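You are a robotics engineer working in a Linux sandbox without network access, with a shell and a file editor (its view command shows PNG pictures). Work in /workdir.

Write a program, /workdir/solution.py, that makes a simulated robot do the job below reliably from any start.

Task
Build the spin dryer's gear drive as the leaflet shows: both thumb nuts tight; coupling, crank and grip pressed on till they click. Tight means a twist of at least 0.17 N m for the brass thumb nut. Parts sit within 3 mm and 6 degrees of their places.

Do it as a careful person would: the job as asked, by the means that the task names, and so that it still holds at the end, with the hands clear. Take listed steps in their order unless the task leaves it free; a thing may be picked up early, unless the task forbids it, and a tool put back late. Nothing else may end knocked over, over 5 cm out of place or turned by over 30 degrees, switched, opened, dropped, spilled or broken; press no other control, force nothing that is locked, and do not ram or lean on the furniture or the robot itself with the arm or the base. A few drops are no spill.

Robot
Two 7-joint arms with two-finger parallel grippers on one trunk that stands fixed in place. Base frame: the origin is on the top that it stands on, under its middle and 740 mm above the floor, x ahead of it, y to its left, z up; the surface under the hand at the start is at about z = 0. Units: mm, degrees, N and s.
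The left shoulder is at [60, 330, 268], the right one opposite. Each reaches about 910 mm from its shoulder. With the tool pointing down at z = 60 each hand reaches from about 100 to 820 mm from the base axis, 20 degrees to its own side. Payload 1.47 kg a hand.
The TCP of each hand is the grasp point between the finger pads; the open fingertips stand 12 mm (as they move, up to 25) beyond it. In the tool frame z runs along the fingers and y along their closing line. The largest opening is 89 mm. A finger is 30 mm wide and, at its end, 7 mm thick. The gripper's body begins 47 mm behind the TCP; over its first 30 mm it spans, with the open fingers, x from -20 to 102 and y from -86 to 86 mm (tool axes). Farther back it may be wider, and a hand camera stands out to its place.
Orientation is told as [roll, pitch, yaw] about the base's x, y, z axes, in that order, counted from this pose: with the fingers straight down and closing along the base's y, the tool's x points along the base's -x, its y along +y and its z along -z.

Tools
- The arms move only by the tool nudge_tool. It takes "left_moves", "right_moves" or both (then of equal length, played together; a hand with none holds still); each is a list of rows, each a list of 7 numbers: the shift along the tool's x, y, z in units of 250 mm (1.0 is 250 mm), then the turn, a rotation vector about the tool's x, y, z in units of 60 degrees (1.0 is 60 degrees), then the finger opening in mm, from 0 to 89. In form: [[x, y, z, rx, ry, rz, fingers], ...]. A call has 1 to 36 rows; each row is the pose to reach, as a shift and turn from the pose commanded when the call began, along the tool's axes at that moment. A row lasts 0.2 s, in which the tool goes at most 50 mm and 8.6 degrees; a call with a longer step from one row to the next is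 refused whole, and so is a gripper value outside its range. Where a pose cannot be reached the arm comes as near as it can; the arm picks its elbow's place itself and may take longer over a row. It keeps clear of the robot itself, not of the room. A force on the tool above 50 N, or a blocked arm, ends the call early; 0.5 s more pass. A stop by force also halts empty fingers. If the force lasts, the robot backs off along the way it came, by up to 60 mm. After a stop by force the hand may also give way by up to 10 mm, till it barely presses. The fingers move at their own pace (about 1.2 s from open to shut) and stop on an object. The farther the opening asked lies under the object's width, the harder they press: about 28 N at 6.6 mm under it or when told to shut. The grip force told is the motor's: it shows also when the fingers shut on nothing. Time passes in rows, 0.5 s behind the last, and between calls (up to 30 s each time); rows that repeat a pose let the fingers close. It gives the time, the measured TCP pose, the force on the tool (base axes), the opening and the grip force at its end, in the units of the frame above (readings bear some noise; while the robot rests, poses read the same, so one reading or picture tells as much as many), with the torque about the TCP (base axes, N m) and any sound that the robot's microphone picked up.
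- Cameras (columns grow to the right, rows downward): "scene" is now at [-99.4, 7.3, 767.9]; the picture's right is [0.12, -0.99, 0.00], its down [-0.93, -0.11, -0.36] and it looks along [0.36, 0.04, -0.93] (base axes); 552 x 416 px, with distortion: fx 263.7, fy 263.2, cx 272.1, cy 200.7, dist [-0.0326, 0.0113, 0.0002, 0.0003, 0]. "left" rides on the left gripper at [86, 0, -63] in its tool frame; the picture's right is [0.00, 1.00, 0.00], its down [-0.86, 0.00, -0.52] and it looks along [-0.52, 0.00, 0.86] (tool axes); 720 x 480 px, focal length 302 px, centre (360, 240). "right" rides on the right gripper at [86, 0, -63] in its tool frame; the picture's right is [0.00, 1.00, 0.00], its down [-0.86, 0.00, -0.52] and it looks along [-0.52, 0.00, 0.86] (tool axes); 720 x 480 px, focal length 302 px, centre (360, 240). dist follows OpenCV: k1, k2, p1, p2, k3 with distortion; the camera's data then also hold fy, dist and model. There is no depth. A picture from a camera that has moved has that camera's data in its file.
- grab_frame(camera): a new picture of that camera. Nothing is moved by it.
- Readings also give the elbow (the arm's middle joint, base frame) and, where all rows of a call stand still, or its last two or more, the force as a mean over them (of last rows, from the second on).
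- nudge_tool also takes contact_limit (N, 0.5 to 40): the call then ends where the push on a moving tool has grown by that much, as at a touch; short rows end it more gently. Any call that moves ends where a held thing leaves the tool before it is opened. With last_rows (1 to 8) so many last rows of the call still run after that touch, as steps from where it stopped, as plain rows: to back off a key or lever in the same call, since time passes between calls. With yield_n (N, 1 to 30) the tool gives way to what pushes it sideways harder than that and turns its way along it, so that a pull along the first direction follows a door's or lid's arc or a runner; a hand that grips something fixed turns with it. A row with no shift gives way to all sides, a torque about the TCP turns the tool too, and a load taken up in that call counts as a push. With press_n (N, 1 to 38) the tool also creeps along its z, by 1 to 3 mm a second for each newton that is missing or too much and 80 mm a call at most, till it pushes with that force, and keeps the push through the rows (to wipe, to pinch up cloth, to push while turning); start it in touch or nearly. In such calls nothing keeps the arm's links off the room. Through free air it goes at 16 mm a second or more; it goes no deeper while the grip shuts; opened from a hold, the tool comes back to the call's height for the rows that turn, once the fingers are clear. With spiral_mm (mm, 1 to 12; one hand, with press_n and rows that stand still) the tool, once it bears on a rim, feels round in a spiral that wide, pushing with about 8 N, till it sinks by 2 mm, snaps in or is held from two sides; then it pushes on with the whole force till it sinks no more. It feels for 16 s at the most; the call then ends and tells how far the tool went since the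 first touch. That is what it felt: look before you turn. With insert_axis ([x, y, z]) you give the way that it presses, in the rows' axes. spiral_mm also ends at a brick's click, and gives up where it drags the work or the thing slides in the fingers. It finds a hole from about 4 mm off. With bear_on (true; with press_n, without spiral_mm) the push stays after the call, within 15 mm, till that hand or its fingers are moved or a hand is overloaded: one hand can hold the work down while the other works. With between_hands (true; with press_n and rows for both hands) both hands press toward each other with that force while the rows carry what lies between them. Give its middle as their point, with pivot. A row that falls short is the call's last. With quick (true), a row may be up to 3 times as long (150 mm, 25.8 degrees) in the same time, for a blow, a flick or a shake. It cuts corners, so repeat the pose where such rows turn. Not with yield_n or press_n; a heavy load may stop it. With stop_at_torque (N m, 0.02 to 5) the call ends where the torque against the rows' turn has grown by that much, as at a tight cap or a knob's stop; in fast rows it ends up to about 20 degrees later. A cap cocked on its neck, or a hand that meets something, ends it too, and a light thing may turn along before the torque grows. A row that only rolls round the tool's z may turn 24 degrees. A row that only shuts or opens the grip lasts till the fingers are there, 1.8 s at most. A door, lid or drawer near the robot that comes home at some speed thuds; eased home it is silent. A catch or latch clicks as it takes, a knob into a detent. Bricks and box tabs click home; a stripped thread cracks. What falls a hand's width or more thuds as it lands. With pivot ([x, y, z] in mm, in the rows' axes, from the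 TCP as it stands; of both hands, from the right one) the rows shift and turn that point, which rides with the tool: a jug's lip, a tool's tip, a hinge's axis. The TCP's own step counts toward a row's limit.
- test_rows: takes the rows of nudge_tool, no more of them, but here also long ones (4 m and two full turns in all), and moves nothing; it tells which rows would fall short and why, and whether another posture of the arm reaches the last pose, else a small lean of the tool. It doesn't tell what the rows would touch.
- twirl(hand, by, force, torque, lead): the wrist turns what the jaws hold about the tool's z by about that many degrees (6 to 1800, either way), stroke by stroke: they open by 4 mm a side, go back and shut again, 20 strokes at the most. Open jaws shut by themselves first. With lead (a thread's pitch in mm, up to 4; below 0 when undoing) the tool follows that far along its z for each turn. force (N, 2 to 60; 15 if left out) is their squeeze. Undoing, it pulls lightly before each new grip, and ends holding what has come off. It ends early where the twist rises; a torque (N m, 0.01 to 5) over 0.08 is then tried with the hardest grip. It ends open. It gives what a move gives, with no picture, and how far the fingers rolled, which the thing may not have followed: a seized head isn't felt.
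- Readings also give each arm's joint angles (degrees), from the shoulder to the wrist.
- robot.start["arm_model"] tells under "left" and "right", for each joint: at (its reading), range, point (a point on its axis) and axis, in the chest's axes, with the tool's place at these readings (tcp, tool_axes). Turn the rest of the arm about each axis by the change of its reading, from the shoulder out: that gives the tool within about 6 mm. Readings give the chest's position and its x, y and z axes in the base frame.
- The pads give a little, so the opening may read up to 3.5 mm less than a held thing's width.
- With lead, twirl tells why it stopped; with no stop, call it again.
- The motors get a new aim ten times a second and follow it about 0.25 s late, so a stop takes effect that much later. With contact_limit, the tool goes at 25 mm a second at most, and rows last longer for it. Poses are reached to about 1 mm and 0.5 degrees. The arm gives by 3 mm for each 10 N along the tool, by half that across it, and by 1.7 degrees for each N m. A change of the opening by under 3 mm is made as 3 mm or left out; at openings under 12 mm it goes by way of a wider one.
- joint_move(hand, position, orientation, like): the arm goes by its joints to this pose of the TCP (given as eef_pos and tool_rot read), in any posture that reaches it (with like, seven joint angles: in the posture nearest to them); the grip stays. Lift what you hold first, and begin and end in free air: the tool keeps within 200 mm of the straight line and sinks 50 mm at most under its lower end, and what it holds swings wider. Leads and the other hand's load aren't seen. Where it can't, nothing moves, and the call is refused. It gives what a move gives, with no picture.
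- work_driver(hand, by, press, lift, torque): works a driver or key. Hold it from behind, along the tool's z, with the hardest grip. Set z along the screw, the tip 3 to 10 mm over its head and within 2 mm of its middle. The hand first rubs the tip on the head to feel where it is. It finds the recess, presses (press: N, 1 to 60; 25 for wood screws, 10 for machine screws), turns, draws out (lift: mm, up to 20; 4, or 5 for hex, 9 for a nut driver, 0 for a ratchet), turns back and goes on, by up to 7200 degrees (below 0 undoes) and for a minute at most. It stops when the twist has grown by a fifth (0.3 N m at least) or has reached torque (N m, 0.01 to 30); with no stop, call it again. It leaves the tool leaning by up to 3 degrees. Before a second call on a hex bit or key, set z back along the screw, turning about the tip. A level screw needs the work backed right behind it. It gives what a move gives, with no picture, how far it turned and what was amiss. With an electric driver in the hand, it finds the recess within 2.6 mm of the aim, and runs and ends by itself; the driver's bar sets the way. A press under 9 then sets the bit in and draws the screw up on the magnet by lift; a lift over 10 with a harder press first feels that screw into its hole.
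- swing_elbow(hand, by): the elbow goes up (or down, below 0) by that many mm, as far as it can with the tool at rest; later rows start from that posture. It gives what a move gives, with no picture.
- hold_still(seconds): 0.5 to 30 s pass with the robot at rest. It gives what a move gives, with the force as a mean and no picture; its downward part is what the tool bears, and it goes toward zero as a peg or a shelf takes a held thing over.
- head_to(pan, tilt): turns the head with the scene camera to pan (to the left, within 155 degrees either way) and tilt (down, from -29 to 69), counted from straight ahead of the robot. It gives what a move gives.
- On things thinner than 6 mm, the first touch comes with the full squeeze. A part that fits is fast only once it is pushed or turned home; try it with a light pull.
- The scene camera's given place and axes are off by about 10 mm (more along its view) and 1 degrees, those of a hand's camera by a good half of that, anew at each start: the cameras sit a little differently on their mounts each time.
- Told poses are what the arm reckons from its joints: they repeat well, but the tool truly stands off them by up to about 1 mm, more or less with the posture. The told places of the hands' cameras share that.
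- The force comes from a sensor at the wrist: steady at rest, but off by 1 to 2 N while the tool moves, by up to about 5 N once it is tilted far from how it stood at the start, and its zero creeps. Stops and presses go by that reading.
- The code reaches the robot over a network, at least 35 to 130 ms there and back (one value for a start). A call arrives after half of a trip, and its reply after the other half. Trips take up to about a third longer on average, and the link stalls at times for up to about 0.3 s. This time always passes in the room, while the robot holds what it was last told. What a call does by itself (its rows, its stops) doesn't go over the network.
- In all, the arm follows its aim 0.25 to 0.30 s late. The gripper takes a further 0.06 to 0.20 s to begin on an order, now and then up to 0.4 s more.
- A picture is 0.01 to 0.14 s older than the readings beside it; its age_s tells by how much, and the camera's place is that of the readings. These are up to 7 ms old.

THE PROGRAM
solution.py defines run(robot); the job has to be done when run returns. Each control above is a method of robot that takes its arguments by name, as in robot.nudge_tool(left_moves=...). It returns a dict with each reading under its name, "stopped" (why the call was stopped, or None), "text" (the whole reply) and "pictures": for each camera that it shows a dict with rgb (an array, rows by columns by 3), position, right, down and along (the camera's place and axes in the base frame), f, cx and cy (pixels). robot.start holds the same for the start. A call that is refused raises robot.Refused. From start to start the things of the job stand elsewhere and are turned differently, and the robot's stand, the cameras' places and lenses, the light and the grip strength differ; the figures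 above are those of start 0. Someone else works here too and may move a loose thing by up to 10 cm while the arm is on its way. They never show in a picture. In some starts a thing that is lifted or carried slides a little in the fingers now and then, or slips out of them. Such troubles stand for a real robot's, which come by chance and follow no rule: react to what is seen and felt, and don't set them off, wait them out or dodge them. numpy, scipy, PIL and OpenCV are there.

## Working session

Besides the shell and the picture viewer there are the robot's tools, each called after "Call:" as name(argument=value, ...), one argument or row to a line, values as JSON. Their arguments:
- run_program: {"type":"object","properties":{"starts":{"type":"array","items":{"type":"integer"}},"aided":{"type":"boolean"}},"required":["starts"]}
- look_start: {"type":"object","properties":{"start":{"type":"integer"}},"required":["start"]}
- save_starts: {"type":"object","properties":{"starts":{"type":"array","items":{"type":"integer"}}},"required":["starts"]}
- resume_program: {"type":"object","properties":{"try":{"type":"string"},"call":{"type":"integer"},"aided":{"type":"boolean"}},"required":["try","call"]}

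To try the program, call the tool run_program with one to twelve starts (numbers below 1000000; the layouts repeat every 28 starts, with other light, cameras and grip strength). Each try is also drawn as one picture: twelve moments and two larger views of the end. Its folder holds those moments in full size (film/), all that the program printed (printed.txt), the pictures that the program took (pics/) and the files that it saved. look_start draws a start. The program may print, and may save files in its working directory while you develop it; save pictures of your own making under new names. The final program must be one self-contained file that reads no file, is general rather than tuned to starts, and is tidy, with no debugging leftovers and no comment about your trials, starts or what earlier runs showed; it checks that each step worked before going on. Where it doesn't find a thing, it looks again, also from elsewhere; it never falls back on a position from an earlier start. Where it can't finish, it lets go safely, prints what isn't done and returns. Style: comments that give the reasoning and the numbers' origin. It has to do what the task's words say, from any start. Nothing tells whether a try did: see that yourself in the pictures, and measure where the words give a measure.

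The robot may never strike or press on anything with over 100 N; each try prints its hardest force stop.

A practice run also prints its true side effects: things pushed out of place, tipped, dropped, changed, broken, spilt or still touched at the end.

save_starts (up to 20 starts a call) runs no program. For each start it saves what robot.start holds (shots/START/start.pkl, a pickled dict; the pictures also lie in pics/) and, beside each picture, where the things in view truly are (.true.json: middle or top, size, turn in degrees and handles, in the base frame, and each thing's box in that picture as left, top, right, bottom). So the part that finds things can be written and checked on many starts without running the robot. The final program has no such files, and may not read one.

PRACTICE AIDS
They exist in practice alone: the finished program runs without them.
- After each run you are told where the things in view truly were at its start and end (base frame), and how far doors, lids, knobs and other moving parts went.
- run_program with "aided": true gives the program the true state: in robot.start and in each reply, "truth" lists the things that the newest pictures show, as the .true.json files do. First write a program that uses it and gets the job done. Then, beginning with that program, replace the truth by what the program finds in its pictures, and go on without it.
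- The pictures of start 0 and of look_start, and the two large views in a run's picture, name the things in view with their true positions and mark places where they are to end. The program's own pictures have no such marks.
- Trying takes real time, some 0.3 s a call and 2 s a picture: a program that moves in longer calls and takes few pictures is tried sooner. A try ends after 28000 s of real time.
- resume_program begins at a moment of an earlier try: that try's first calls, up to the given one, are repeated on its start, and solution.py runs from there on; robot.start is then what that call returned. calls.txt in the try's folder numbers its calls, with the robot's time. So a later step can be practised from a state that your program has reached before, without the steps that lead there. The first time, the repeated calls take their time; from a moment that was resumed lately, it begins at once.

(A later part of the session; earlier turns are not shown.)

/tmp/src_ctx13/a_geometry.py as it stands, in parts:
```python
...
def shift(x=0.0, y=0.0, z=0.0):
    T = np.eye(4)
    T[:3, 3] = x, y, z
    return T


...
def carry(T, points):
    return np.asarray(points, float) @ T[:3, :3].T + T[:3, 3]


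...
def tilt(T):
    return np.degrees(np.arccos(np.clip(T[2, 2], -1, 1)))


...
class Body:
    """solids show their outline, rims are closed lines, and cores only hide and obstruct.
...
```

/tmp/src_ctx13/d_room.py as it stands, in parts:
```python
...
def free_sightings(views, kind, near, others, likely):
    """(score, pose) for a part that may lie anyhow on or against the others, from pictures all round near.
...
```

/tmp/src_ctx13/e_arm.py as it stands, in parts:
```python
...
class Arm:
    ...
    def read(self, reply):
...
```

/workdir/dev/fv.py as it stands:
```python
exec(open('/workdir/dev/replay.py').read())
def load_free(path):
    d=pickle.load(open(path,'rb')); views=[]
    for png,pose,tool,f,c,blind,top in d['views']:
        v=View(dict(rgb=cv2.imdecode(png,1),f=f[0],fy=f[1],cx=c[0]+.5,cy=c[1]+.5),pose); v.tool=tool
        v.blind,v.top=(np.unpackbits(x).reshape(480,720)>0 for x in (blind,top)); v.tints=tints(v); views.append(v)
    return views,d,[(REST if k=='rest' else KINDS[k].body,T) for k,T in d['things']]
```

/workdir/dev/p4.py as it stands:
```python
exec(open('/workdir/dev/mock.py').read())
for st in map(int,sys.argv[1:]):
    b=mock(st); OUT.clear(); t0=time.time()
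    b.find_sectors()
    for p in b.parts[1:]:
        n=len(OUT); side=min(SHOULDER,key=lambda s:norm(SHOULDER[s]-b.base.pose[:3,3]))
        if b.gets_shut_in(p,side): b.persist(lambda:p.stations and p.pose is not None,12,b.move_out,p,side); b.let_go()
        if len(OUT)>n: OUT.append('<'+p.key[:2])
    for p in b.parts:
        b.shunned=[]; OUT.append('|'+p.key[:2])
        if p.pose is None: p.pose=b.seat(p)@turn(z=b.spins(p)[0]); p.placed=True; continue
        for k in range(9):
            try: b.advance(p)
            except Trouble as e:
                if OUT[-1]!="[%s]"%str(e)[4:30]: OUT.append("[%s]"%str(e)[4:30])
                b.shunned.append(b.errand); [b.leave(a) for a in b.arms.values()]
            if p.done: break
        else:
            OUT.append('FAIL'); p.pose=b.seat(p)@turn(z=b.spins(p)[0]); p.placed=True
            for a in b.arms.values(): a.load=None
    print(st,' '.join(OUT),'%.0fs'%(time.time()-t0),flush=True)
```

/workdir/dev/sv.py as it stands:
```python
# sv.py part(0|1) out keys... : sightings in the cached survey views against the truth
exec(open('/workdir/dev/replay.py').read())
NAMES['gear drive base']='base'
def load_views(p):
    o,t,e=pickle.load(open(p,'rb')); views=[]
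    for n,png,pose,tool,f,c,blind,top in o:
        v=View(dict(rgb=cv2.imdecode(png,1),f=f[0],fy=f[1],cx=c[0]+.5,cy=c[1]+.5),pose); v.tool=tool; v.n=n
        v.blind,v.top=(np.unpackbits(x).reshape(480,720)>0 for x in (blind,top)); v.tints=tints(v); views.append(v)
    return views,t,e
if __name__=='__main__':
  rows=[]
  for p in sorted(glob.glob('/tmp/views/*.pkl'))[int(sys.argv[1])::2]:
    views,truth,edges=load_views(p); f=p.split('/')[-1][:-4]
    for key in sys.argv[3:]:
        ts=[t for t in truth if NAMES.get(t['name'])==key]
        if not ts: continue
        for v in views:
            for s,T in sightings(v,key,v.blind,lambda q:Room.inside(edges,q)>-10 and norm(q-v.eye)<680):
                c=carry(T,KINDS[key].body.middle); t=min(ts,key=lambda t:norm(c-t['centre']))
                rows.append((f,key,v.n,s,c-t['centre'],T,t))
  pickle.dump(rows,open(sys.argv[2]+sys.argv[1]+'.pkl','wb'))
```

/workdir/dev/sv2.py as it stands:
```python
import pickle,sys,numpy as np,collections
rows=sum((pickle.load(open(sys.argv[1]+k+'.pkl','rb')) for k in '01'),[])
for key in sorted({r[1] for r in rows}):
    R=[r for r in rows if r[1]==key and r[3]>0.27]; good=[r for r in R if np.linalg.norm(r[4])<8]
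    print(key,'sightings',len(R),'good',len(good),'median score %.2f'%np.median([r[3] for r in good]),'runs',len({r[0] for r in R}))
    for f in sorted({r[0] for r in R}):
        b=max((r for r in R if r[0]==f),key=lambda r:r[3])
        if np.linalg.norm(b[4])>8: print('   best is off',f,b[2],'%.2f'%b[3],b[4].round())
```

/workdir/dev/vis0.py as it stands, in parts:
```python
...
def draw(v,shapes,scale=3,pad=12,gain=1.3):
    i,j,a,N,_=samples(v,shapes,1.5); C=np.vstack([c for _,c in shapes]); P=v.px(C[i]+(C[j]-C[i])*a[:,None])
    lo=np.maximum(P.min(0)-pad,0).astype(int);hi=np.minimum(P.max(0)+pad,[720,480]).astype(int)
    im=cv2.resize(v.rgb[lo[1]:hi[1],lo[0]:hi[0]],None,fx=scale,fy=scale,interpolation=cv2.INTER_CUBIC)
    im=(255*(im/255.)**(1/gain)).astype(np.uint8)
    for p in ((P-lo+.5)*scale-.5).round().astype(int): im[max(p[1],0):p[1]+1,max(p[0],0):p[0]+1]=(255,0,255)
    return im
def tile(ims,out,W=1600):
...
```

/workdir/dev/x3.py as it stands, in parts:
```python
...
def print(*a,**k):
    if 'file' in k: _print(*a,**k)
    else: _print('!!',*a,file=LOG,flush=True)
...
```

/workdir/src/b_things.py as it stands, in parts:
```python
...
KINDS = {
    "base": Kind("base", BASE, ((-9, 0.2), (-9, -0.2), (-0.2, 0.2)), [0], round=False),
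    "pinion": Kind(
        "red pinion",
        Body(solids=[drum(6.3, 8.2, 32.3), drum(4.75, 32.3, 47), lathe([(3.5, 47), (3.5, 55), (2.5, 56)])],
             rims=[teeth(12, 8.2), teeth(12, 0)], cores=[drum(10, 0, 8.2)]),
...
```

```bash
cd /workdir && export OMP_NUM_THREADS=1 OPENBLAS_NUM_THREADS=1; cat > dev/g23.py <<'EOF'
exec(open('/workdir/dev/fv.py').read())
key=sys.argv[1]
for p in sorted(glob.glob(f'/workdir/runs/0[34]*/*_{key}_free.pkl')):
    views,d,others=load_free(p); body=KINDS[key].body
    ts=[t for t in d['truth'] or [] if t['name']==KINDS[key].name]
    score,T=max(free_sightings(views,key,d['near'],others,d['on_top']),key=lambda o:o[0],default=(0,None))
    print(p[14:-4],'%.2f'%score,'t%.0f'%tilt(T),[( (carry(T,body.middle)-t['centre']).round(),t['tilt']) for t in ts],flush=True)
EOF
(python dev/sv.py 0 /tmp/svc coupling > /dev/null 2>&1; python dev/sv.py 1 /tmp/svc coupling >/dev/null 2>&1) & timeout 550 python dev/g23.py coupling; wait; python dev/sv2.py /tmp/svc | tail -20
```

```text
031_start17/289_coupling_free 0.75 t0 [(array([ 1., -0.,  0.]), 0)]
034_start20/555_coupling_free 0.70 t0 [(array([-0.,  1.,  0.]), 0)]
034_start22/555_coupling_free 0.28 t129 [(array([  1.,  -2., -13.]), 6)]
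034_start27/485_coupling_free 0.80 t0 [(array([ 0., -1.,  0.]), 0)]
035_start25/414_coupling_free 0.67 t6 [(array([-1., -0., -1.]), 7)]
035_start26/437_coupling_free 0.83 t0 [(array([-0., -0.,  0.]), 0)]
035_start4/378_coupling_free 0.54 t90 [(array([-0., -0., -0.]), 89)]
036_start1/753_coupling_free 0.64 t85 [(array([-1., -0.,  0.]), 87)]
036_start1/777_coupling_free 0.69 t0 [(array([-1.,  0.,  0.]), 0)]
036_start11/660_coupling_free 0.61 t131 [(array([ 0.,  0., -0.]), 130)]
036_start12/546_coupling_free 0.51 t90 [(array([-0.,  0., -0.]), 87)]
036_start2/637_coupling_free 0.65 t0 [(array([-1.,  0.,  0.]), 0)]
036_start3/706_coupling_free 0.71 t87 [(array([-1., -1.,  0.]), 87)]
036_start6/478_coupling_free 0.65 t88 [(array([ 1., -0.,  0.]), 88)]
039_start129/407_coupling_free 0.57 t90 [(array([ 0., -3., -0.]), 89)]
040_start131/789_coupling_free 0.55 t1 [(array([-24.,  89., -81.]), 0)]
040_start132/453_coupling_free 0.81 t0 [(array([1., 0., 0.]), 0)]
040_start136/637_coupling_free 0.55 t88 [(array([0., 0., 0.]), 87)]
040_start157/066_coupling_free 0.66 t89 [(array([-0.,  0., -0.]), 89)]
043_start172/360_coupling_free 0.61 t31 [(array([ 0., -1., -0.]), 32)]
coupling sightings 203 good 203 median score 0.61 runs 54
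```

```bash
cd /workdir && grep -n -v "^#" runs/034_start22/log.txt | grep -B6 -A4 "FREE coupling" | cut -c1-200; grep -n -v "^#" runs/040_start131/log.txt | grep -B4 -A4 "FREE coupling" | cut -c1-200; cat dev/p4.sh
```

```text
749:  held [-0.5  0.  28.5] m0.49 TRUTH d[ -1.5  -0.  -81. ] y-9.0 t0 z[81.0, 97.0]
750:MOUNT coupling spin 255 rate 24.2
752:FUMBLE coupling over [262. -46. 168.]
755:!! the held thing left the tool
756:!! the green coupling slipped out of the fingers
757:CIRCLE [261. -46. 168.]
768:  FREE coupling 0.42 [260.9 -45.3  67.6] y-54.9 t0.0 on base [39.3 -0.1 67.7] y-3.7 t0.0 TRUTH d[-1.1 -0.3  0.6] y86.0 t6 z[66.0, 85.0] 3s
769:  base [237.6 -14.6  -0. ] y-51.4 t0.0 m0.58 pinion:14(0.52) white:1(0.16) yellow:-19(0.82)
770:  INSPECT coupling [0.  0.1 7. ] y-3.5 t0.0 m0.82 TRUTH d[ 0.5 -0.8 -1. ] y86.0 t6 z[66.0, 85.0]
771:PRESS coupling
778:  base [236.9 -14.3  -0.3] y-51.1 t0.0 m0.63 pinion:14(0.55) white:1(0.11) yellow:-19(0.86)
1055:FUMBLE coupling throw [251. -71. 166.] 133
1059:!! the held thing left the tool
1060:!! the green coupling slipped out of the fingers
1061:CIRCLE [238. -19. 167.]
1071:  FREE coupling 0.48 [ 246.4 -128.4    0.4] y4.1 t2.1 on base [148.4 -52.1   0.3] y62.6 t2.1 TRUTH d[-23.5  88.9 -80.6] y53.0 t0 z[81.0, 97.0] 5s
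1072:TAKE coupling left [ 0.   0.  28.5] lean 0 rate 18.6 cpu 333
1076:  seen coupling [ 244.7 -127.9   16.4] y-176.2 t177.9 d [-1.7  0.5] m0.52 TRUTH d[-25.3  88.8 -80.6] y53.0 t0 z[81.0, 97.0]
1077:!! the green coupling lies otherwise than it seemed
1079:TAKE coupling left [ -0.   -7.7 -13.6] lean 157 rate 25.7 cpu 336
#!/bin/bash
cd /workdir; export OMP_NUM_THREADS=1 OPENBLAS_NUM_THREADS=1
echo "$@" | tr ' ' '\n' | xargs -P2 -n1 timeout 400 python dev/p4.py 2>&1 | sort -n | tail -30 | cut -c1-330
```

```bash
cd /workdir && export OMP_NUM_THREADS=1 OPENBLAS_NUM_THREADS=1; grep -n "SURE" src/*.py | head -3; python - <<'EOF'
exec(open('/workdir/dev/fv.py').read())
key='coupling'
views,d,others=load_free('/workdir/runs/034_start22/555_coupling_free.pkl'); new=KINDS[key].body; old=Body(new.solids,new.rims[:1]); mid=Body(new.solids,[new.rims[0],new.rims[2]])
ts=[t for t in d['truth'] or [] if t['name']==KINDS[key].name]
base=dict(d['things'])['base']; print([T[:3,3] for T in d['on_top']])
pin=[base@shift(39.9,0,59+u) for u in (0,7)]
for name,body in (('old',old),('mid',mid),('new',new)):
    KINDS[key].body=body
    for i in range(3):
        score,T=max(free_sightings(views,key,d['near'],others,list(d['on_top'])+pin),key=lambda o:o[0],default=(0,None))
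        print(name,'%.2f'%score,'t%.0f'%tilt(T),[( (carry(T,body.middle)-t['centre']).round(),t['tilt']) for t in ts],flush=True)
tile([draw(v,[(body,T)],3,30,others=others) for v in views],'/workdir/dev/v.png')
EOF
```

```text
src/g_search.py:7:    SURE = 0.27  # the least score of a sighting that counts
src/g_search.py:63:                if score > self.SURE and not overlaps(KINDS[key].body, T, others)]
src/g_search.py:119:            left = self.assign([one for one in seen if one[0] > self.SURE], missing)
[array([261.34, -45.64,  58.89]), array([261.34, -45.64,  65.39])]
old 0.28 t129 [(array([ 1., -4., -8.]), 6)]
old 0.28 t60 [(array([ -1.,  -0., -10.]), 6)]
old 0.26 t93 [(array([  1.,  -1., -17.]), 6)]
mid 0.29 t0 [(array([ -1.,  -0., -10.]), 6)]
mid 0.30 t0 [(array([ -1.,  -0., -10.]), 6)]
mid 0.29 t0 [(array([ -1.,  -0., -10.]), 6)]
new 0.26 t128 [(array([  1.,  -2., -13.]), 6)]
new 0.28 t20 [(array([-1., -1., -8.]), 6)]
new 0.27 t125 [(array([  1.,  -2., -13.]), 6)]
```

View /workdir/dev/v.png

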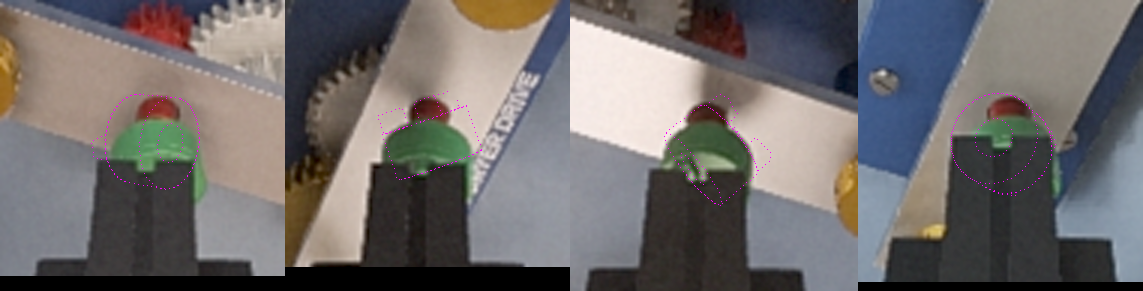

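```bash
cd /workdir && sed -n '/def find_again/,/self.settle(part, T)/p' src/h_handling.py; timeout 570 dev/p4.sh 14 4 11 19 22 27 1 3 7 25; dev/build.sh dev/x_common.py dev/x3.py
```

```text
    def find_again(self, view, part, first):
        """Measure a part anew, at first from above and then from between the fingers; if it isn't there, it is lost."""
        others, middle = self.things([part]), shift(*carry(part.pose, part.body.middle))
        marks = HOLES if part.key == "bridge" else part.body  # its straight sides would fit anywhere along it
        offsets = [(0, 0, 0), *ring(9, 0, n=8 * first)]  # a sighting from afar can be off by a centimetre

        def merit(T):
            return view.support(part.body, T, others) * (1 + 0.6 * mouth_agrees(view, T) if part.key == "grip" else 1)

        def fitted(guess):
            T = max((view.fit(part.body, shift(*offset) @ guess, [3, 3, 0, 0, 0, 4], middle, others, reach=10 if first else 6)
                     for offset in offsets), key=merit)
            return true_place(view, marks, part.kind.pitch, T, others)

        T = fitted(part.pose)
        if first and part.kind.two_ended and (part.fallen or part.key == "grip"):
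            # From some sides its ends look alike, so all close looks vote on them.
            U = fitted(part.body.flipped(part.pose, 1))
            part.axis_votes += merit(T) * T[:3, 2] + 0.96 * merit(U) * U[:3, 2]
            T = max(T, U, key=lambda one: one[:3, 2] @ part.axis_votes)
        if part.key == "bridge" and first:
            T = true_holes(view, T, others)
        # Between the fingers it lies in their shadow.
        if view.match(marks, T, others) < self.THERE * (1 if first else 0.8):
            self.doubt(part)
            raise Trouble(f"the {part.kind.name} is not where it was")
        self.settle(part, T)
1 |pi r16 M16 |wh r20 M18 |sp r22 M8 |ye l19 M11 |br r17 M20 |nu r16 M13 s168 |nu r12 M13 s168 |co r12 M23 |cr r13/55 r13 M25 |gr r26/55 r18 M26 27s
3 |pi r15/25 l19 M17 |wh r26/45 l20 M18 |sp r10 M11 |ye r26/25 r23 M24 |br l26 M20 |nu l26 M10 s168 |nu l14 M14 s168 |co r9/45 r20 M23 |cr l19/90 r19/41 r21 M26 |gr l24/104 l19/55 l25 M18 55s
4 |pi l16 M16 |wh l19/25 l16 M17 |sp l12 M8 |ye l18 M17 |br l24 M17 |nu l16 M11 s168 |nu l11 M13 s168 |co l14 M19 |cr l24/55 l18 M18 |gr l26/83 l26/69 l22 M20 34s
7 |pi r16 M14 |wh r17/45 r18 M14 |sp r12 M8 |ye r17 M15 |br r15 M14 |nu r26/25 r13 M10 s168 |nu r14 M10 s168 |co r19 M15 |cr r23/55 r15 M16 |gr r17/125 r26/55 r19 M20 35s
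11 |pi r14 M16 |wh l24 M19 |sp l19 M15 |ye r19 M18 |br r14 M16 |nu l24/45 r14 M13 s168 |nu r11 M11 s168 |co r11 M17 |cr r13/48 r14 M19 |gr r3/62 r19 M23 38s
14 |pi l16 M14 |wh r16 M11 |sp l13/25 l16 M15 |ye r19 M13 |br r17 M12 |nu r14 M11 s168 |nu r22/25 r12 M5 s168 |co l15/25 l16 M12 |cr r26/55 r14 M15 |gr r26/55 r21 M20 40s
19 |pi l21 M17 |wh r21 M19 |sp l19 M8 |ye r8/45 r26 M23 |br l26 M20 |nu r22 M15 s168 |nu r18 M13 s168 |co l26 M23 |cr l7/90 r19/41 r26/25 r25 M26 |gr l17/90 r25/69 r26 M26 55s
22 |pi l26/25 l21 M20 |wh l20/25 l17 M19 |sp r12 M9 |ye r22 M22 |br l26 M21 |nu r11 M14 s168 |nu r12 M13 s168 |co l26 M24 |cr l23/90 r19/41 r26/45 r19 M25 |gr r21/90 l13/55 l26 M25 56s
25 |pi r22 M18 |wh r20 M21 |sp r13 M12 |ye l17 M19 |br l26 M20 |nu r26 M16 s168 |nu l14 M13 s168 |co l26 M22 |cr r10/90 r15/55 r17 M26 |gr r15/69 r19 M26 33s
27 |pi r15/25 r20 M12 |wh r26/25 r16 M12 |sp r14 M7 |ye r17 M13 |br r18 M13 |nu l19 M15 s168 |nu r12 M9 s168 |co r13 M14 |cr r23/55 r14 M15 |gr r26/55 r18 M18 37s
```

Call:
run_program(
  starts=[183,184,185,186,187,188,189,190,191,192,193,194],
  aided=true,
)

```text
start 183: the program ran to its end; ended at 960 s after 418 calls; force stops 0; side effects: none; picture: runs/044_start183/film.png
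truly, at the start (base frame, mm): red pinion middle [60.0, -65.0, 28.0], turned 105.0 degrees; white double gear middle [155.0, -41.0, 16.0], turned -80.0 degrees; black spacer middle [185.0, 128.0, 7.0], turned 46.0 degrees; yellow crank gear middle [237.0, 48.0, 31.0], turned -58.0 degrees; silver bridge plate middle [308.0, -445.0, 18.0], turned -94.0 degrees; brass thumb nut middle [333.0, -267.0, 7.0], turned 125.0 degrees; brass thumb nut middle [222.0, -345.0, 7.0], turned -7.0 degrees; green coupling middle [151.0, -133.0, 8.0], turned 123.0 degrees; grey crank middle [37.0, -147.0, 11.0], turned -117.0 degrees; black crank grip middle [335.0, -165.0, 11.0], turned -149.0 degrees; gear drive leaflet middle [513.0, -247.0, 133.0], turned -99.0 degrees; bridge rest middle [308.0, -448.0, 7.0], turned -94.0 degrees
truly, at the end (base frame, mm): red pinion middle [239.0, -203.0, 40.0], turned -25.0 degrees; white double gear middle [242.0, -169.0, 28.0], turned 27.0 degrees; yellow crank gear middle [245.0, -133.0, 54.0], turned 75.0 degrees; silver bridge plate middle [281.0, -445.0, 4.0], turned -91.0 degrees; brass thumb nut middle [333.0, -267.0, 7.0], turned 125.0 degrees; brass thumb nut middle [222.0, -345.0, 7.0], turned -7.0 degrees; green coupling middle [151.0, -133.0, 8.0], turned 123.0 degrees; grey crank middle [37.0, -147.0, 11.0], turned -117.0 degrees; black crank grip middle [335.0, -165.0, 11.0], turned -149.0 degrees; bridge rest middle [330.0, -448.0, 7.0], turned -91.0 degrees; gear drive leaflet middle [513.0, -247.0, 133.0], turned -99.0 degrees; yellow spares bin middle [259.0, -736.0, 35.0], turned -99.0 degrees; yellow spares bin middle [480.0, -733.0, 35.0], turned -93.0 degrees
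done: 4 troubles 15 cpu 265

start 184: the program ran to its end; ended at 1055 s after 595 calls; force stops 0; side effects: none; picture: runs/044_start184/film.png
truly, at the start (base frame, mm): red pinion middle [73.0, 73.0, 28.0], turned -133.0 degrees; white double gear middle [194.0, 154.0, 16.0], turned -171.0 degrees; black spacer middle [87.0, 209.0, 7.0], turned 27.0 degrees; yellow crank gear middle [312.0, 4.0, 31.0], turned -32.0 degrees; silver bridge plate middle [446.0, -253.0, 18.0], turned -28.0 degrees; brass thumb nut middle [297.0, -369.0, 7.0], turned 28.0 degrees; brass thumb nut middle [361.0, -311.0, 7.0], turned 163.0 degrees; green coupling middle [384.0, -71.0, 8.0], turned -142.0 degrees; grey crank middle [219.0, -221.0, 11.0], turned -129.0 degrees; black crank grip middle [224.0, -322.0, 11.0], turned 45.0 degrees; gear drive leaflet middle [497.0, 56.0, 133.0], turned -46.0 degrees; bridge rest middle [449.0, -254.0, 7.0], turned -28.0 degrees
truly, at the end (base frame, mm): red pinion middle [242.0, -84.0, 40.0], turned -43.0 degrees; white double gear middle [220.0, -59.0, 28.0], turned -27.0 degrees; yellow crank gear middle [196.0, -31.0, 54.0], turned -167.0 degrees; silver bridge plate middle [216.0, -54.0, 48.0], turned -50.0 degrees; brass thumb nut middle [159.0, 13.0, 58.0], turned -124.0 degrees; brass thumb nut middle [273.0, -121.0, 58.0], turned -150.0 degrees; green coupling middle [242.0, -84.0, 68.0], turned 176.0 degrees; grey crank middle [177.0, -7.0, 93.0], turned -51.0 degrees; black crank grip middle [157.0, 18.0, 105.0], turned 55.0 degrees; gear drive leaflet middle [497.0, 56.0, 133.0], turned -46.0 degrees; bridge rest middle [449.0, -254.0, 7.0], turned -28.0 degrees
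done: 10 troubles 0 cpu 111

start 185: the program ran to its end; ended at 1402 s after 709 calls; force stops 0; side effects: none; picture: runs/044_start185/film.png
truly, at the start (base frame, mm): red pinion middle [357.0, -116.0, 28.0], turned 17.0 degrees; white double gear middle [177.0, -151.0, 16.0], turned -145.0 degrees; black spacer middle [212.0, -335.0, 7.0], turned -13.0 degrees; yellow crank gear middle [273.0, -136.0, 31.0], turned 157.0 degrees; silver bridge plate middle [330.0, -507.0, 18.0], turned -64.0 degrees; brass thumb nut middle [390.0, -350.0, 7.0], turned 32.0 degrees; brass thumb nut middle [202.0, -566.0, 7.0], turned -66.0 degrees; green coupling middle [165.0, -335.0, 8.0], turned -128.0 degrees; grey crank middle [295.0, -689.0, 11.0], turned -88.0 degrees; black crank grip middle [107.0, -524.0, 11.0], turned -3.0 degrees; yellow spares bin middle [385.0, 247.0, 35.0], turned -91.0 degrees; gear drive leaflet middle [542.0, -366.0, 133.0], turned -93.0 degrees; yellow spares bin middle [317.0, -881.0, 35.0], turned -99.0 degrees
truly, at the end (base frame, mm): white double gear middle [296.0, -315.0, 28.0], turned -36.0 degrees; yellow crank gear middle [298.0, -279.0, 54.0], turned -33.0 degrees; silver bridge plate middle [296.0, -309.0, 48.0], turned -94.0 degrees; brass thumb nut middle [290.0, -396.0, 58.0], turned -45.0 degrees; brass thumb nut middle [302.0, -221.0, 59.0], turned -127.0 degrees; green coupling middle [294.0, -349.0, 67.0], turned -24.0 degrees; grey crank middle [299.0, -248.0, 93.0], turned -93.0 degrees; black crank grip middle [301.0, -216.0, 105.0], turned 72.0 degrees; yellow spares bin middle [604.0, 221.0, 35.0], turned -96.0 degrees; gear drive leaflet middle [542.0, -366.0, 133.0], turned -93.0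 degrees; bridge rest middle [332.0, -509.0, 7.0], turned -63.0 degrees; yellow spares bin middle [385.0, 247.0, 35.0], turned -91.0 degrees
done: 10 troubles 6 cpu 180

start 186: the program ran to its end; ended at 1555 s after 819 calls; force stops 0; side effects: none; picture: runs/044_start186/film.png
truly, at the start (base frame, mm): red pinion middle [444.0, -92.0, 28.0], turned -112.0 degrees; white double gear middle [411.0, -214.0, 16.0], turned 129.0 degrees; black spacer middle [393.0, -125.0, 7.0], turned 154.0 degrees; yellow crank gear middle [243.0, -25.0, 31.0], turned -114.0 degrees; silver bridge plate middle [333.0, -438.0, 18.0], turned -115.0 degrees; brass thumb nut middle [119.0, -155.0, 7.0], turned -99.0 degrees; brass thumb nut middle [325.0, -164.0, 7.0], turned -52.0 degrees; green coupling middle [189.0, -448.0, 8.0], turned 81.0 degrees; grey crank middle [142.0, -234.0, 11.0], turned 90.0 degrees; black crank grip middle [194.0, -348.0, 11.0], turned -176.0 degrees; yellow spares bin middle [219.0, -779.0, 35.0], turned -105.0 degrees; gear drive leaflet middle [576.0, -244.0, 133.0], turned -97.0 degrees; yellow spares bin middle [439.0, -796.0, 35.0], turned -99.0 degrees; bridge rest middle [332.0, -440.0, 7.0], turned -115.0 degrees
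truly, at the end (base frame, mm): red pinion middle [248.0, -246.0, 40.0], turned 105.0 degrees; white double gear middle [254.0, -213.0, 28.0], turned 162.0 degrees; yellow crank gear middle [260.0, -177.0, 54.0], turned -159.0 degrees; silver bridge plate middle [256.0, -207.0, 48.0], turned -100.0 degrees; brass thumb nut middle [240.0, -293.0, 58.0], turned 31.0 degrees; brass thumb nut middle [270.0, -120.0, 58.0], turned -58.0 degrees; green coupling middle [248.0, -246.0, 67.0], turned 74.0 degrees; grey crank middle [265.0, -147.0, 93.0], turned -99.0 degrees; black crank grip middle [270.0, -115.0, 105.0], turned -160.0 degrees; gear drive leaflet middle [576.0, -244.0, 133.0], turned -97.0 degrees; bridge rest middle [332.0, -440.0, 7.0], turned -115.0 degrees
done: 10 troubles 3 cpu 208

start 187: the program ran to its end; ended at 1065 s after 539 calls; force stops 0; side effects: none; picture: runs/044_start187/film.png
truly, at the start (base frame, mm): red pinion middle [236.0, -111.0, 28.0], turned 142.0 degrees; white double gear middle [40.0, 128.0, 16.0], turned -156.0 degrees; black spacer middle [108.0, -135.0, 7.0], turned 125.0 degrees; yellow crank gear middle [89.0, 36.0, 31.0], turned 30.0 degrees; silver bridge plate middle [355.0, -153.0, 18.0], turned -40.0 degrees; brass thumb nut middle [497.0, -208.0, 7.0], turned -45.0 degrees; brass thumb nut middle [345.0, 98.0, 7.0], turned 78.0 degrees; green coupling middle [270.0, -216.0, 8.0], turned 53.0 degrees; grey crank middle [74.0, -215.0, 11.0], turned 114.0 degrees; black crank grip middle [439.0, -73.0, 11.0], turned 122.0 degrees; gear drive leaflet middle [483.0, 182.0, 133.0], turned -65.0 degrees; bridge rest middle [357.0, -155.0, 7.0], turned -40.0 degrees; yellow spares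 bin middle [563.0, -429.0, 35.0], turned -63.0 degrees
truly, at the end (base frame, mm): white double gear middle [216.0, 19.0, 28.0], turned 0.0 degrees; yellow crank gear middle [197.0, 50.0, 54.0], turned 121.0 degrees; silver bridge plate middle [213.0, 24.0, 48.0], turned -59.0 degrees; brass thumb nut middle [167.0, 99.0, 58.0], turned -106.0 degrees; brass thumb nut middle [259.0, -51.0, 58.0], turned -24.0 degrees; green coupling middle [234.0, -10.0, 68.0], turned 118.0 degrees; grey crank middle [181.0, 76.0, 93.0], turned -59.0 degrees; black crank grip middle [165.0, 104.0, 104.0], turned -45.0 degrees; gear drive leaflet middle [483.0, 182.0, 133.0], turned -65.0 degrees; bridge rest middle [357.0, -155.0, 7.0], turned -40.0 degrees
done: 10 troubles 1 cpu 120

start 188: the program ran to its end; ended at 1309 s after 685 calls; force stops 0; side effects: none; picture: runs/044_start188/film.png
truly, at the start (base frame, mm): red pinion middle [381.0, 110.0, 28.0], turned 69.0 degrees; white double gear middle [175.0, 162.0, 16.0], turned 33.0 degrees; black spacer middle [165.0, 84.0, 7.0], turned -3.0 degrees; yellow crank gear middle [114.0, 1.0, 31.0], turned -158.0 degrees; silver bridge plate middle [221.0, -305.0, 18.0], turned -96.0 degrees; brass thumb nut middle [58.0, -239.0, 7.0], turned 124.0 degrees; brass thumb nut middle [67.0, 126.0, 7.0], turned -170.0 degrees; green coupling middle [346.0, 39.0, 8.0], turned 81.0 degrees; grey crank middle [145.0, -203.0, 11.0], turned -3.0 degrees; black crank grip middle [-58.0, -84.0, 11.0], turned -31.0 degrees; gear drive leaflet middle [514.0, -47.0, 133.0], turned -94.0 degrees; bridge rest middle [220.0, -307.0, 7.0], turned -96.0 degrees
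truly, at the end (base frame, mm): red pinion middle [214.0, -66.0, 40.0], turned -115.0 degrees; white double gear middle [218.0, -32.0, 28.0], turned -56.0 degrees; yellow crank gear middle [225.0, 5.0, 54.0], turned 86.0 degrees; silver bridge plate middle [220.0, -26.0, 48.0], turned -98.0 degrees; brass thumb nut middle [206.0, -113.0, 58.0], turned -47.0 degrees; brass thumb nut middle [233.0, 61.0, 58.0], turned -19.0 degrees; green coupling middle [214.0, -66.0, 67.0], turned 145.0 degrees; grey crank middle [230.0, 36.0, 92.0], turned -99.0 degrees; black crank grip middle [236.0, 68.0, 103.0], turned -99.0 degrees; gear drive leaflet middle [514.0, -47.0, 133.0], turned -94.0 degrees; yellow spares bin middle [353.0, 520.0, 35.0], turned -96.0 degrees; yellow spares bin middle [569.0, 477.0, 35.0], turned -101.0 degrees; bridge rest middle [220.0, -307.0, 7.0], turned -96.0 degrees
done: 10 troubles 2 cpu 141

start 189: the program ran to its end; ended at 387 s after 181 calls; force stops 0; side effects: none; picture: runs/044_start189/film.png
truly, at the start (base frame, mm): red pinion middle [76.0, -76.0, 28.0], turned 165.0 degrees; white double gear middle [416.0, -217.0, 16.0], turned 76.0 degrees; black spacer middle [472.0, -305.0, 7.0], turned 42.0 degrees; yellow crank gear middle [203.0, -372.0, 31.0], turned 132.0 degrees; silver bridge plate middle [378.0, -537.0, 18.0], turned -103.0 degrees; brass thumb nut middle [317.0, -155.0, 7.0], turned 146.0 degrees; brass thumb nut middle [283.0, -699.0, 7.0], turned -5.0 degrees; green coupling middle [212.0, -624.0, 8.0], turned -86.0 degrees; grey crank middle [271.0, -521.0, 11.0], turned 85.0 degrees; black crank grip middle [509.0, -538.0, 11.0], turned -72.0 degrees
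truly, at the end (base frame, mm): red pinion middle [323.0, -344.0, 40.0], turned 89.0 degrees; white double gear middle [321.0, -311.0, 28.0], turned -75.0 degrees; black spacer middle [365.0, -458.0, 9.0], turned -51.0 degrees; yellow crank gear middle [203.0, -372.0, 31.0], turned 132.0 degrees; silver bridge plate middle [378.0, -537.0, 18.0], turned -103.0 degrees; brass thumb nut middle [317.0, -155.0, 7.0], turned 146.0 degrees; brass thumb nut middle [283.0, -699.0, 7.0], turned -5.0 degrees; grey crank middle [271.0, -521.0, 11.0], turned 85.0 degrees; black crank grip middle [509.0, -538.0, 11.0], turned -72.0 degrees; yellow spares bin middle [560.0, 259.0, 35.0], turned -89.0 degrees; gear drive leaflet middle [621.0, -244.0, 133.0], turned -87.0 degrees; yellow spares bin middle [340.0, 257.0, 35.0], turned -84.0 degrees
done: 2 troubles 14 cpu 1288

start 190: the program ran to its end; ended at 390 s after 183 calls; force stops 0; side effects: none; picture: runs/044_start190/film.png
truly, at the start (base frame, mm): red pinion middle [111.0, -60.0, 28.0], turned 79.0 degrees; white double gear middle [-44.0, 177.0, 16.0], turned -83.0 degrees; black spacer middle [264.0, -152.0, 7.0], turned -60.0 degrees; yellow crank gear middle [124.0, 128.0, 31.0], turned 33.0 degrees; silver bridge plate middle [394.0, -169.0, 18.0], turned -76.0 degrees; brass thumb nut middle [297.0, 98.0, 7.0], turned -108.0 degrees; brass thumb nut middle [321.0, -360.0, 7.0], turned 63.0 degrees; green coupling middle [227.0, -229.0, 8.0], turned -9.0 degrees; grey crank middle [178.0, -164.0, 11.0], turned 7.0 degrees; black crank grip middle [350.0, -1.0, 11.0], turned -121.0 degrees; yellow spares bin middle [642.0, -421.0, 35.0], turned -56.0 degrees; yellow spares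 bin middle [800.0, -267.0, 35.0], turned -50.0 degrees; bridge rest middle [395.0, -171.0, 7.0], turned -76.0 degrees; gear drive leaflet middle [544.0, 90.0, 133.0], turned -38.0 degrees
truly, at the end (base frame, mm): red pinion middle [263.0, -45.0, 40.0], turned 96.0 degrees; white double gear middle [241.0, -19.0, 28.0], turned 41.0 degrees; black spacer middle [218.0, 9.0, 17.0], turned -172.0 degrees; yellow crank gear middle [124.0, 128.0, 31.0], turned 33.0 degrees; silver bridge plate middle [394.0, -169.0, 18.0], turned -76.0 degrees; brass thumb nut middle [297.0, 98.0, 7.0], turned -108.0 degrees; brass thumb nut middle [321.0, -360.0, 7.0], turned 63.0 degrees; green coupling middle [227.0, -229.0, 8.0], turned -9.0 degrees; grey crank middle [178.0, -164.0, 11.0], turned 7.0 degrees; black crank grip middle [350.0, -1.0, 11.0], turned -121.0 degrees; yellow spares bin middle [642.0, -421.0, 35.0], turned -56.0 degrees; yellow spares bin middle [800.0, -267.0, 35.0], turned -50.0 degrees; bridge rest middle [395.0, -171.0, 7.0], turned -76.0 degrees; gear drive leaflet middle [544.0, 90.0, 133.0], turned -38.0 degrees
done: 3 troubles 16 cpu 116

start 191: the program ran to its end; ended at 1245 s after 623 calls; force stops 0; side effects: none; picture: runs/044_start191/film.png
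truly, at the start (base frame, mm): red pinion middle [141.0, 178.0, 28.0], turned 46.0 degrees; white double gear middle [327.0, 355.0, 16.0], turned 157.0 degrees; black spacer middle [369.0, 127.0, 7.0], turned 14.0 degrees; yellow crank gear middle [528.0, 215.0, 31.0], turned 169.0 degrees; silver bridge plate middle [262.0, -210.0, 18.0], turned -76.0 degrees; brass thumb nut middle [360.0, 64.0, 7.0], turned -121.0 degrees; brass thumb nut middle [211.0, -50.0, 7.0], turned 74.0 degrees; green coupling middle [149.0, 101.0, 8.0], turned 53.0 degrees; grey crank middle [103.0, 27.0, 11.0], turned -76.0 degrees; black crank grip middle [183.0, -141.0, 11.0], turned -113.0 degrees; gear drive leaflet middle [538.0, -73.0, 133.0], turned -98.0 degrees; bridge rest middle [262.0, -213.0, 7.0], turned -76.0 degrees
truly, at the end (base frame, mm): red pinion middle [259.0, 47.0, 40.0], turned 21.0 degrees; white double gear middle [267.0, 79.0, 28.0], turned -114.0 degrees; yellow crank gear middle [276.0, 115.0, 54.0], turned 79.0 degrees; silver bridge plate middle [269.0, 85.0, 48.0], turned -103.0 degrees; brass thumb nut middle [289.0, 171.0, 59.0], turned -103.0 degrees; brass thumb nut middle [248.0, 0.0, 58.0], turned -121.0 degrees; green coupling middle [259.0, 47.0, 68.0], turned -89.0 degrees; grey crank middle [282.0, 146.0, 93.0], turned -101.0 degrees; black crank grip middle [288.0, 177.0, 104.0], turned -66.0 degrees; yellow spares bin middle [447.0, 619.0, 35.0], turned -100.0 degrees; gear drive leaflet middle [538.0, -73.0, 133.0], turned -98.0 degrees; yellow spares bin middle [659.0, 558.0, 35.0], turned -105.0 degrees; bridge rest middle [262.0, -213.0, 7.0], turned -75.0 degrees
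done: 10 troubles 3 cpu 159

start 192: the program ran to its end; ended at 1054 s after 541 calls; force stops 0; side effects: none; picture: runs/044_start192/film.png
truly, at the start (base frame, mm): red pinion middle [118.0, 183.0, 28.0], turned -18.0 degrees; white double gear middle [113.0, 71.0, 16.0], turned -71.0 degrees; black spacer middle [335.0, -170.0, 7.0], turned -74.0 degrees; yellow crank gear middle [271.0, 129.0, 31.0], turned 68.0 degrees; silver bridge plate middle [255.0, -354.0, 18.0], turned -129.0 degrees; brass thumb nut middle [349.0, 69.0, 7.0], turned -113.0 degrees; brass thumb nut middle [368.0, -60.0, 7.0], turned 41.0 degrees; green coupling middle [320.0, -125.0, 8.0], turned 176.0 degrees; grey crank middle [48.0, -197.0, 11.0], turned -95.0 degrees; black crank grip middle [123.0, 0.0, 11.0], turned -176.0 degrees; gear drive leaflet middle [519.0, -137.0, 133.0], turned -104.0 degrees; yellow spares bin middle [393.0, -653.0, 35.0], turned -100.0 degrees; bridge rest middle [253.0, -356.0, 7.0], turned -129.0 degrees; yellow spares bin middle [173.0, -631.0, 35.0], turned -106.0 degrees
truly, at the end (base frame, mm): red pinion middle [214.0, -99.0, 40.0], turned 68.0 degrees; white double gear middle [220.0, -66.0, 28.0], turned -173.0 degrees; yellow crank gear middle [227.0, -30.0, 54.0], turned -38.0 degrees; silver bridge plate middle [221.0, -60.0, 48.0], turned -101.0 degrees; brass thumb nut middle [205.0, -146.0, 58.0], turned -107.0 degrees; brass thumb nut middle [237.0, 26.0, 58.0], turned -167.0 degrees; green coupling middle [214.0, -99.0, 68.0], turned -6.0 degrees; grey crank middle [231.0, 2.0, 92.0], turned -98.0 degrees; black crank grip middle [236.0, 34.0, 103.0], turned 79.0 degrees; gear drive leaflet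 middle [519.0, -137.0, 133.0], turned -104.0 degrees; bridge rest middle [253.0, -356.0, 7.0], turned -129.0 degrees
done: 10 troubles 0 cpu 118

start 193: the program ran to its end; ended at 1087 s after 558 calls; force stops 0; side effects: none; picture: runs/044_start193/film.png
truly, at the start (base frame, mm): red pinion middle [136.0, 165.0, 28.0], turned 12.0 degrees; white double gear middle [221.0, 316.0, 16.0], turned -175.0 degrees; black spacer middle [147.0, 17.0, 7.0], turned 30.0 degrees; yellow crank gear middle [394.0, 305.0, 31.0], turned -154.0 degrees; silver bridge plate middle [290.0, -165.0, 18.0], turned -94.0 degrees; brass thumb nut middle [324.0, 57.0, 7.0], turned -170.0 degrees; brass thumb nut middle [211.0, 233.0, 7.0], turned 39.0 degrees; green coupling middle [381.0, -236.0, 8.0], turned 57.0 degrees; grey crank middle [195.0, -318.0, 11.0], turned 98.0 degrees; black crank grip middle [207.0, -103.0, 11.0], turned 116.0 degrees; gear drive leaflet middle [547.0, 146.0, 133.0], turned -93.0 degrees; bridge rest middle [290.0, -168.0, 7.0], turned -94.0 degrees; yellow spares bin middle [473.0, -492.0, 35.0], turned -93.0 degrees
truly, at the end (base frame, mm): red pinion middle [227.0, 35.0, 40.0], turned 70.0 degrees; white double gear middle [229.0, 68.0, 28.0], turned -18.0 degrees; yellow crank gear middle [231.0, 105.0, 54.0], turned 81.0 degrees; silver bridge plate middle [229.0, 75.0, 48.0], turned -93.0 degrees; brass thumb nut middle [235.0, 162.0, 59.0], turned -24.0 degrees; brass thumb nut middle [224.0, -13.0, 58.0], turned -80.0 degrees; green coupling middle [227.0, 35.0, 68.0], turned 172.0 degrees; grey crank middle [234.0, 136.0, 92.0], turned -95.0 degrees; black crank grip middle [237.0, 169.0, 103.0],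 turned -4.0 degrees; gear drive leaflet middle [547.0, 146.0, 133.0], turned -93.0 degrees; bridge rest middle [290.0, -168.0, 7.0], turned -93.0 degrees
done: 10 troubles 4 cpu 120

start 194: the program ran to its end; ended at 1533 s after 747 calls; force stops 0; side effects: none; picture: runs/044_start194/film.png
truly, at the start (base frame, mm): red pinion middle [103.0, -165.0, 28.0], turned -77.0 degrees; white double gear middle [329.0, -14.0, 16.0], turned -58.0 degrees; black spacer middle [541.0, -255.0, 7.0], turned 76.0 degrees; yellow crank gear middle [225.0, -171.0, 31.0], turned -156.0 degrees; silver bridge plate middle [330.0, -443.0, 18.0], turned -78.0 degrees; brass thumb nut middle [460.0, -371.0, 7.0], turned 49.0 degrees; brass thumb nut middle [454.0, -439.0, 7.0], turned 89.0 degrees; green coupling middle [531.0, -510.0, 8.0], turned -114.0 degrees; grey crank middle [166.0, -536.0, 11.0], turned -139.0 degrees; black crank grip middle [253.0, -361.0, 11.0], turned 120.0 degrees; gear drive leaflet middle [671.0, -143.0, 133.0], turned -83.0 degrees; bridge rest middle [330.0, -445.0, 7.0], turned -78.0 degrees; yellow spares bin middle [497.0, -806.0, 35.0], turned -88.0 degrees
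truly, at the end (base frame, mm): red pinion middle [370.0, -288.0, 40.0], turned -173.0 degrees; white double gear middle [366.0, -255.0, 28.0], turned -163.0 degrees; yellow crank gear middle [361.0, -217.0, 54.0], turned -27.0 degrees; silver bridge plate middle [365.0, -248.0, 48.0], turned -83.0 degrees; brass thumb nut middle [376.0, -335.0, 58.0], turned 109.0 degrees; brass thumb nut middle [354.0, -161.0, 58.0], turned -41.0 degrees; green coupling middle [370.0, -288.0, 67.0], turned 53.0 degrees; grey crank middle [359.0, -185.0, 92.0], turned -87.0 degrees; black crank grip middle [358.0, -153.0, 103.0], turned -105.0 degrees; gear drive leaflet middle [671.0, -143.0, 133.0], turned -83.0 degrees; bridge rest middle [331.0, -445.0, 7.0], turned -78.0 degrees
done: 10 troubles 10 cpu 275
```

```bash
cd /workdir; grep -n -v "^#" runs/044_start183/log.txt | sed -n '/TAKE bridge/,$p' | cut -c1-190 | head -90
```

```text
246:TAKE bridge right [ 0.   0.  26.6] lean 0 rate 14.1 cpu 61
251:  seen bridge [ 308.6 -444.4   14. ] y-93.7 t0.0 d [ 1.3 -0.3] m0.90 TRUTH d[ 0.6  0.6 -0.5] y-94.0 t0 z[14.0, 21.0]
254:  seen bridge [ 308.3 -444.7   14. ] y-93.9 t0.0 d [-0.4 -0.3] m0.11 TRUTH d[ 0.3  0.3 -0.5] y-94.0 t0 z[14.0, 21.0]
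260:!! the silver bridge plate slipped out of the fingers
261:CIRCLE [ 308. -445.  121.]
270:  FREE bridge 0.47 [ 264.8 -439.3    2.6] y87.4 t8.7 on base [274.   42.9   2.6] y-178.2 t8.7 TRUTH d[0.2 0.7 1.1] y-93.0 t177 z[1.0, 10.0] 8s
271:TAKE bridge left [21.   0.  30.7] lean 25 rate 14.7 cpu 78
279:  seen bridge [ 263.  -441.4    2.6] y-92.5 t8.7 d [-1.7 -2.1] m0.75 TRUTH d[-1.5 -1.4  1.1] y-93.0 t177 z[1.0, 10.0]
280:!! the silver bridge plate lies otherwise than it seemed
282:TAKE bridge left [-21.   -0.   30.7] lean 25 rate 15.0 cpu 83
286:  seen bridge [ 262.8 -442.1    2.6] y-92.5 t8.7 d [-0.2 -0.7] m0.76 TRUTH d[-1.7 -2.1  1.1] y-93.0 t177 z[1.0, 10.0]
289:  seen bridge [ 263.1 -439.9    2.6] y-92.4 t8.7 d [0.2 2.2] m0.39 TRUTH d[-1.4  0.2  1.1] y-93.0 t177 z[1.0, 10.0]
292:!! the fingers missed the silver bridge plate
295:TAKE bridge right [21.   0.  30.7] lean 25 rate 19.8 cpu 88
303:  seen bridge [ 275.2 -444.     2.6] y-96.8 t8.7 d [12.1 -4.2] m0.66 TRUTH d[ 0.6 -2.   2.1] y-97.0 t180 z[0.0, 7.0]
306:  seen bridge [ 275.  -444.3    2.6] y-97.1 t8.7 d [-0.1 -0.3] m0.31 TRUTH d[ 0.5 -2.3  2.1] y-97.0 t180 z[0.0, 7.0]
309:!! the fingers missed the silver bridge plate
312:TAKE bridge left [-21.    0.   30.7] lean 25 rate 7.2 cpu 94
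319:  seen bridge [ 288.2 -441.4    2.6] y-91.3 t8.7 d [13.2  3. ] m0.54 TRUTH d[0.7 1.6 2.1] y-91.0 t180 z[0.0, 7.0]
322:  seen bridge None d [0. 0.] m0.23 TRUTH d[0.7 1.6 2.1] y-91.0 t180 z[0.0, 7.0]
323:!! the silver bridge plate is not where it was
325:CIRCLE [ 288. -441.    3.]
337:  FREE bridge 0.35 [ 288.2 -442.4    0. ] y-91.3 t0.0 on base [275.3  66.6   0. ] y3.1 t0.0 TRUTH d[ 1.2  0.6 -0.5] y-91.0 t180 z[0.0, 7.0] 6s
338:CIRCLE [ 243. -163.   -0.]
355:  FREE bridge 0.21 [ 287.  -449.7    0. ] y88.8 t0.0 on base [282.7  65.9   0. ] y-176.7 t0.0 TRUTH d[-0.  -6.7 -0.5] y-91.0 t180 z[0.0, 7.0] 3s
356:SEARCH
361:  found base[ 243. -163.] bridge[ 287. -442.] nut[ 220. -343.] nut[ 332. -269.] coupling[ 152. -132.] crank[  41. -181.]t90 grip[ 351. -154.]t90
362:TAKE bridge left [-5.8  0.  36.6] lean 55 rate 3.7 cpu 122
370:  seen bridge [ 286.6 -443.3    0. ] y-91.4 t0.0 d [-0.2 -1.8] m0.90 TRUTH d[-0.4 -0.3 -0.5] y-91.0 t180 z[0.0, 7.0]
373:  seen bridge [ 287. -443.    0.] y-91.3 t0.0 d [0.4 0.3] m0.82 TRUTH d[-0.  -0.  -0.5] y-91.0 t180 z[0.0, 7.0]
376:!! the fingers missed the silver bridge plate
379:TAKE bridge left [ 5.3  0.  36.3] lean 35 rate 1.6 cpu 134
384:  seen bridge [ 287.  -441.7    0. ] y-91.3 t0.0 d [-0.   1.4] m0.85 TRUTH d[-0.   1.3 -0.5] y-91.0 t180 z[0.0, 7.0]
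387:  seen bridge [ 288.  -440.8    0. ] y-89.0 t0.0 d [1.  0.9] m0.14 TRUTH d[ 1.   2.2 -0.5] y-91.0 t180 z[0.0, 7.0]
390:!! the fingers missed the silver bridge plate
393:TAKE bridge right [-5.8  0.  36.6] lean 55 rate 4.0 cpu 148
400:  seen bridge [ 288.3 -443.1    0. ] y-91.2 t0.0 d [ 0.3 -2.4] m0.90 TRUTH d[ 1.3 -0.1 -0.5] y-91.0 t180 z[0.0, 7.0]
403:  seen bridge [ 287.9 -443.5    0. ] y-91.4 t0.0 d [-0.3 -0.4] m0.70 TRUTH d[ 0.9 -0.5 -0.5] y-91.0 t180 z[0.0, 7.0]
406:!! the fingers missed the silver bridge plate
409:TAKE bridge right [-21.2   0.   36.7] lean 45 rate 2.9 cpu 160
415:  seen bridge [ 287.3 -441.8    0. ] y-91.3 t0.0 d [-0.6  1.7] m0.87 TRUTH d[ 0.3  1.2 -0.5] y-91.0 t180 z[0.0, 7.0]
418:  seen bridge [ 287.8 -441.7    0. ] y-91.2 t0.0 d [0.5 0. ] m0.74 TRUTH d[ 0.8  1.3 -0.5] y-91.0 t180 z[0.0, 7.0]
421:!! the fingers missed the silver bridge plate
424:TAKE bridge right [-5.3  0.  36.3] lean 35 rate 3.0 cpu 172
428:  seen bridge [ 288.  -443.7    0. ] y-91.5 t0.0 d [ 0.1 -2. ] m0.92 TRUTH d[ 1.  -0.7 -0.5] y-91.0 t180 z[0.0, 7.0]
431:  seen bridge [ 286.9 -444.6    0. ] y-92.4 t0.0 d [-1.  -0.9] m0.44 TRUTH d[-0.1 -1.6 -0.5] y-91.0 t180 z[0.0, 7.0]
434:!! the fingers missed the silver bridge plate
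437:TAKE bridge left [21.2  0.  36.7] lean 45 rate 2.6 cpu 184
445:  seen bridge [ 287.2 -442.9    0. ] y-91.3 t0.0 d [0.3 1.7] m0.85 TRUTH d[-0.8  0.1 -0.5] y-91.0 t180 z[0.0, 7.0]
448:  seen bridge [ 287.4 -442.9    0. ] y-91.4 t0.0 d [0.2 0.1] m0.83 TRUTH d[-0.6  0.1 -0.5] y-91.0 t180 z[0.0, 7.0]
451:!! the fingers missed the silver bridge plate
454:TAKE bridge right [ 5.3  0.  36.3] lean 35 rate 1.7 cpu 197
462:  seen bridge [ 288.2 -441.4    0. ] y-91.6 t0.0 d [0.8 1.4] m0.89 TRUTH d[ 0.2  1.6 -0.5] y-91.0 t180 z[0.0, 7.0]
465:  seen bridge [ 288.8 -441.8    0. ] y-90.2 t0.0 d [ 0.5 -0.3] m0.13 TRUTH d[ 0.8  1.2 -0.5] y-91.0 t180 z[0.0, 7.0]
468:!! the fingers missed the silver bridge plate
471:DRAG bridge
476:  seen bridge [ 290.  -443.6    0. ] y-91.4 t0.0 d [ 1.3 -1.8] m0.79 TRUTH d[ 2.  -0.6 -0.5] y-91.0 t180 z[0.0, 7.0]
482:CIRCLE [ 258. -450.    6.]
492:  FREE bridge 0.56 [ 282.  -444.5    0. ] y-91.5 t0.0 on base [277.8  60.5   0. ] y3.0 t0.0 TRUTH d[ 1.   0.5 -0.5] y-91.0 t180 z[0.0, 7.0] 14s
493:TAKE bridge right [-6.2 17.1  3.5] lean 90 rate 8.4 cpu 236
498:  seen bridge [ 274.2 -393.2    3.8] y88.5 t66.1 d [-4.1 51. ] m0.42 TRUTH d[-10.   51.9   1.2] y-91.0 t180 z[0.0, 7.0]
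499:!! the silver bridge plate lies otherwise than it seemed
501:TAKE bridge right [-24.3 -29.    3.5] lean 90 rate 0.3 cpu 239
506:  seen bridge None d [0. 0.] m0.32 TRUTH d[-10.   51.9   1.2] y-91.0 t180 z[0.0, 7.0]
507:!! the silver bridge plate is not where it was
509:CIRCLE [ 243. -163.   -0.]
528:  FREE bridge 0.25 [ 280.3 -452.4    3.3] y88.4 t12.0 on base [285.8  59.5   3.3] y-177.1 t12.0 TRUTH d[ 0.  -7.4  2.8] y-91.0 t180 z[0.0, 7.0] 3s
529:SEARCH
535:  found base[ 243. -163.] bridge[ 280. -443.] nut[ 220. -343.] nut[ 332. -269.] coupling[ 152. -132.] crank[  41. -181.]t90 grip[ 351. -154.]t90
536:TAKE bridge right [21.2  0.  36.7] lean 45 rate 4.0 cpu 259
541:  seen bridge [ 282.3 -445.5    0. ] y-91.4 t0.0 d [ 2. -2.] m0.87 TRUTH d[ 1.3 -0.5 -0.5] y-91.0 t180 z[0.0, 7.0]
544:  seen bridge [ 281.5 -445.1    0. ] y-91.5 t0.0 d [-0.8  0.4] m0.68 TRUTH d[ 0.5 -0.1 -0.5] y-91.0 t180 z[0.0, 7.0]
547:!! the fingers missed the silver bridge plate
```

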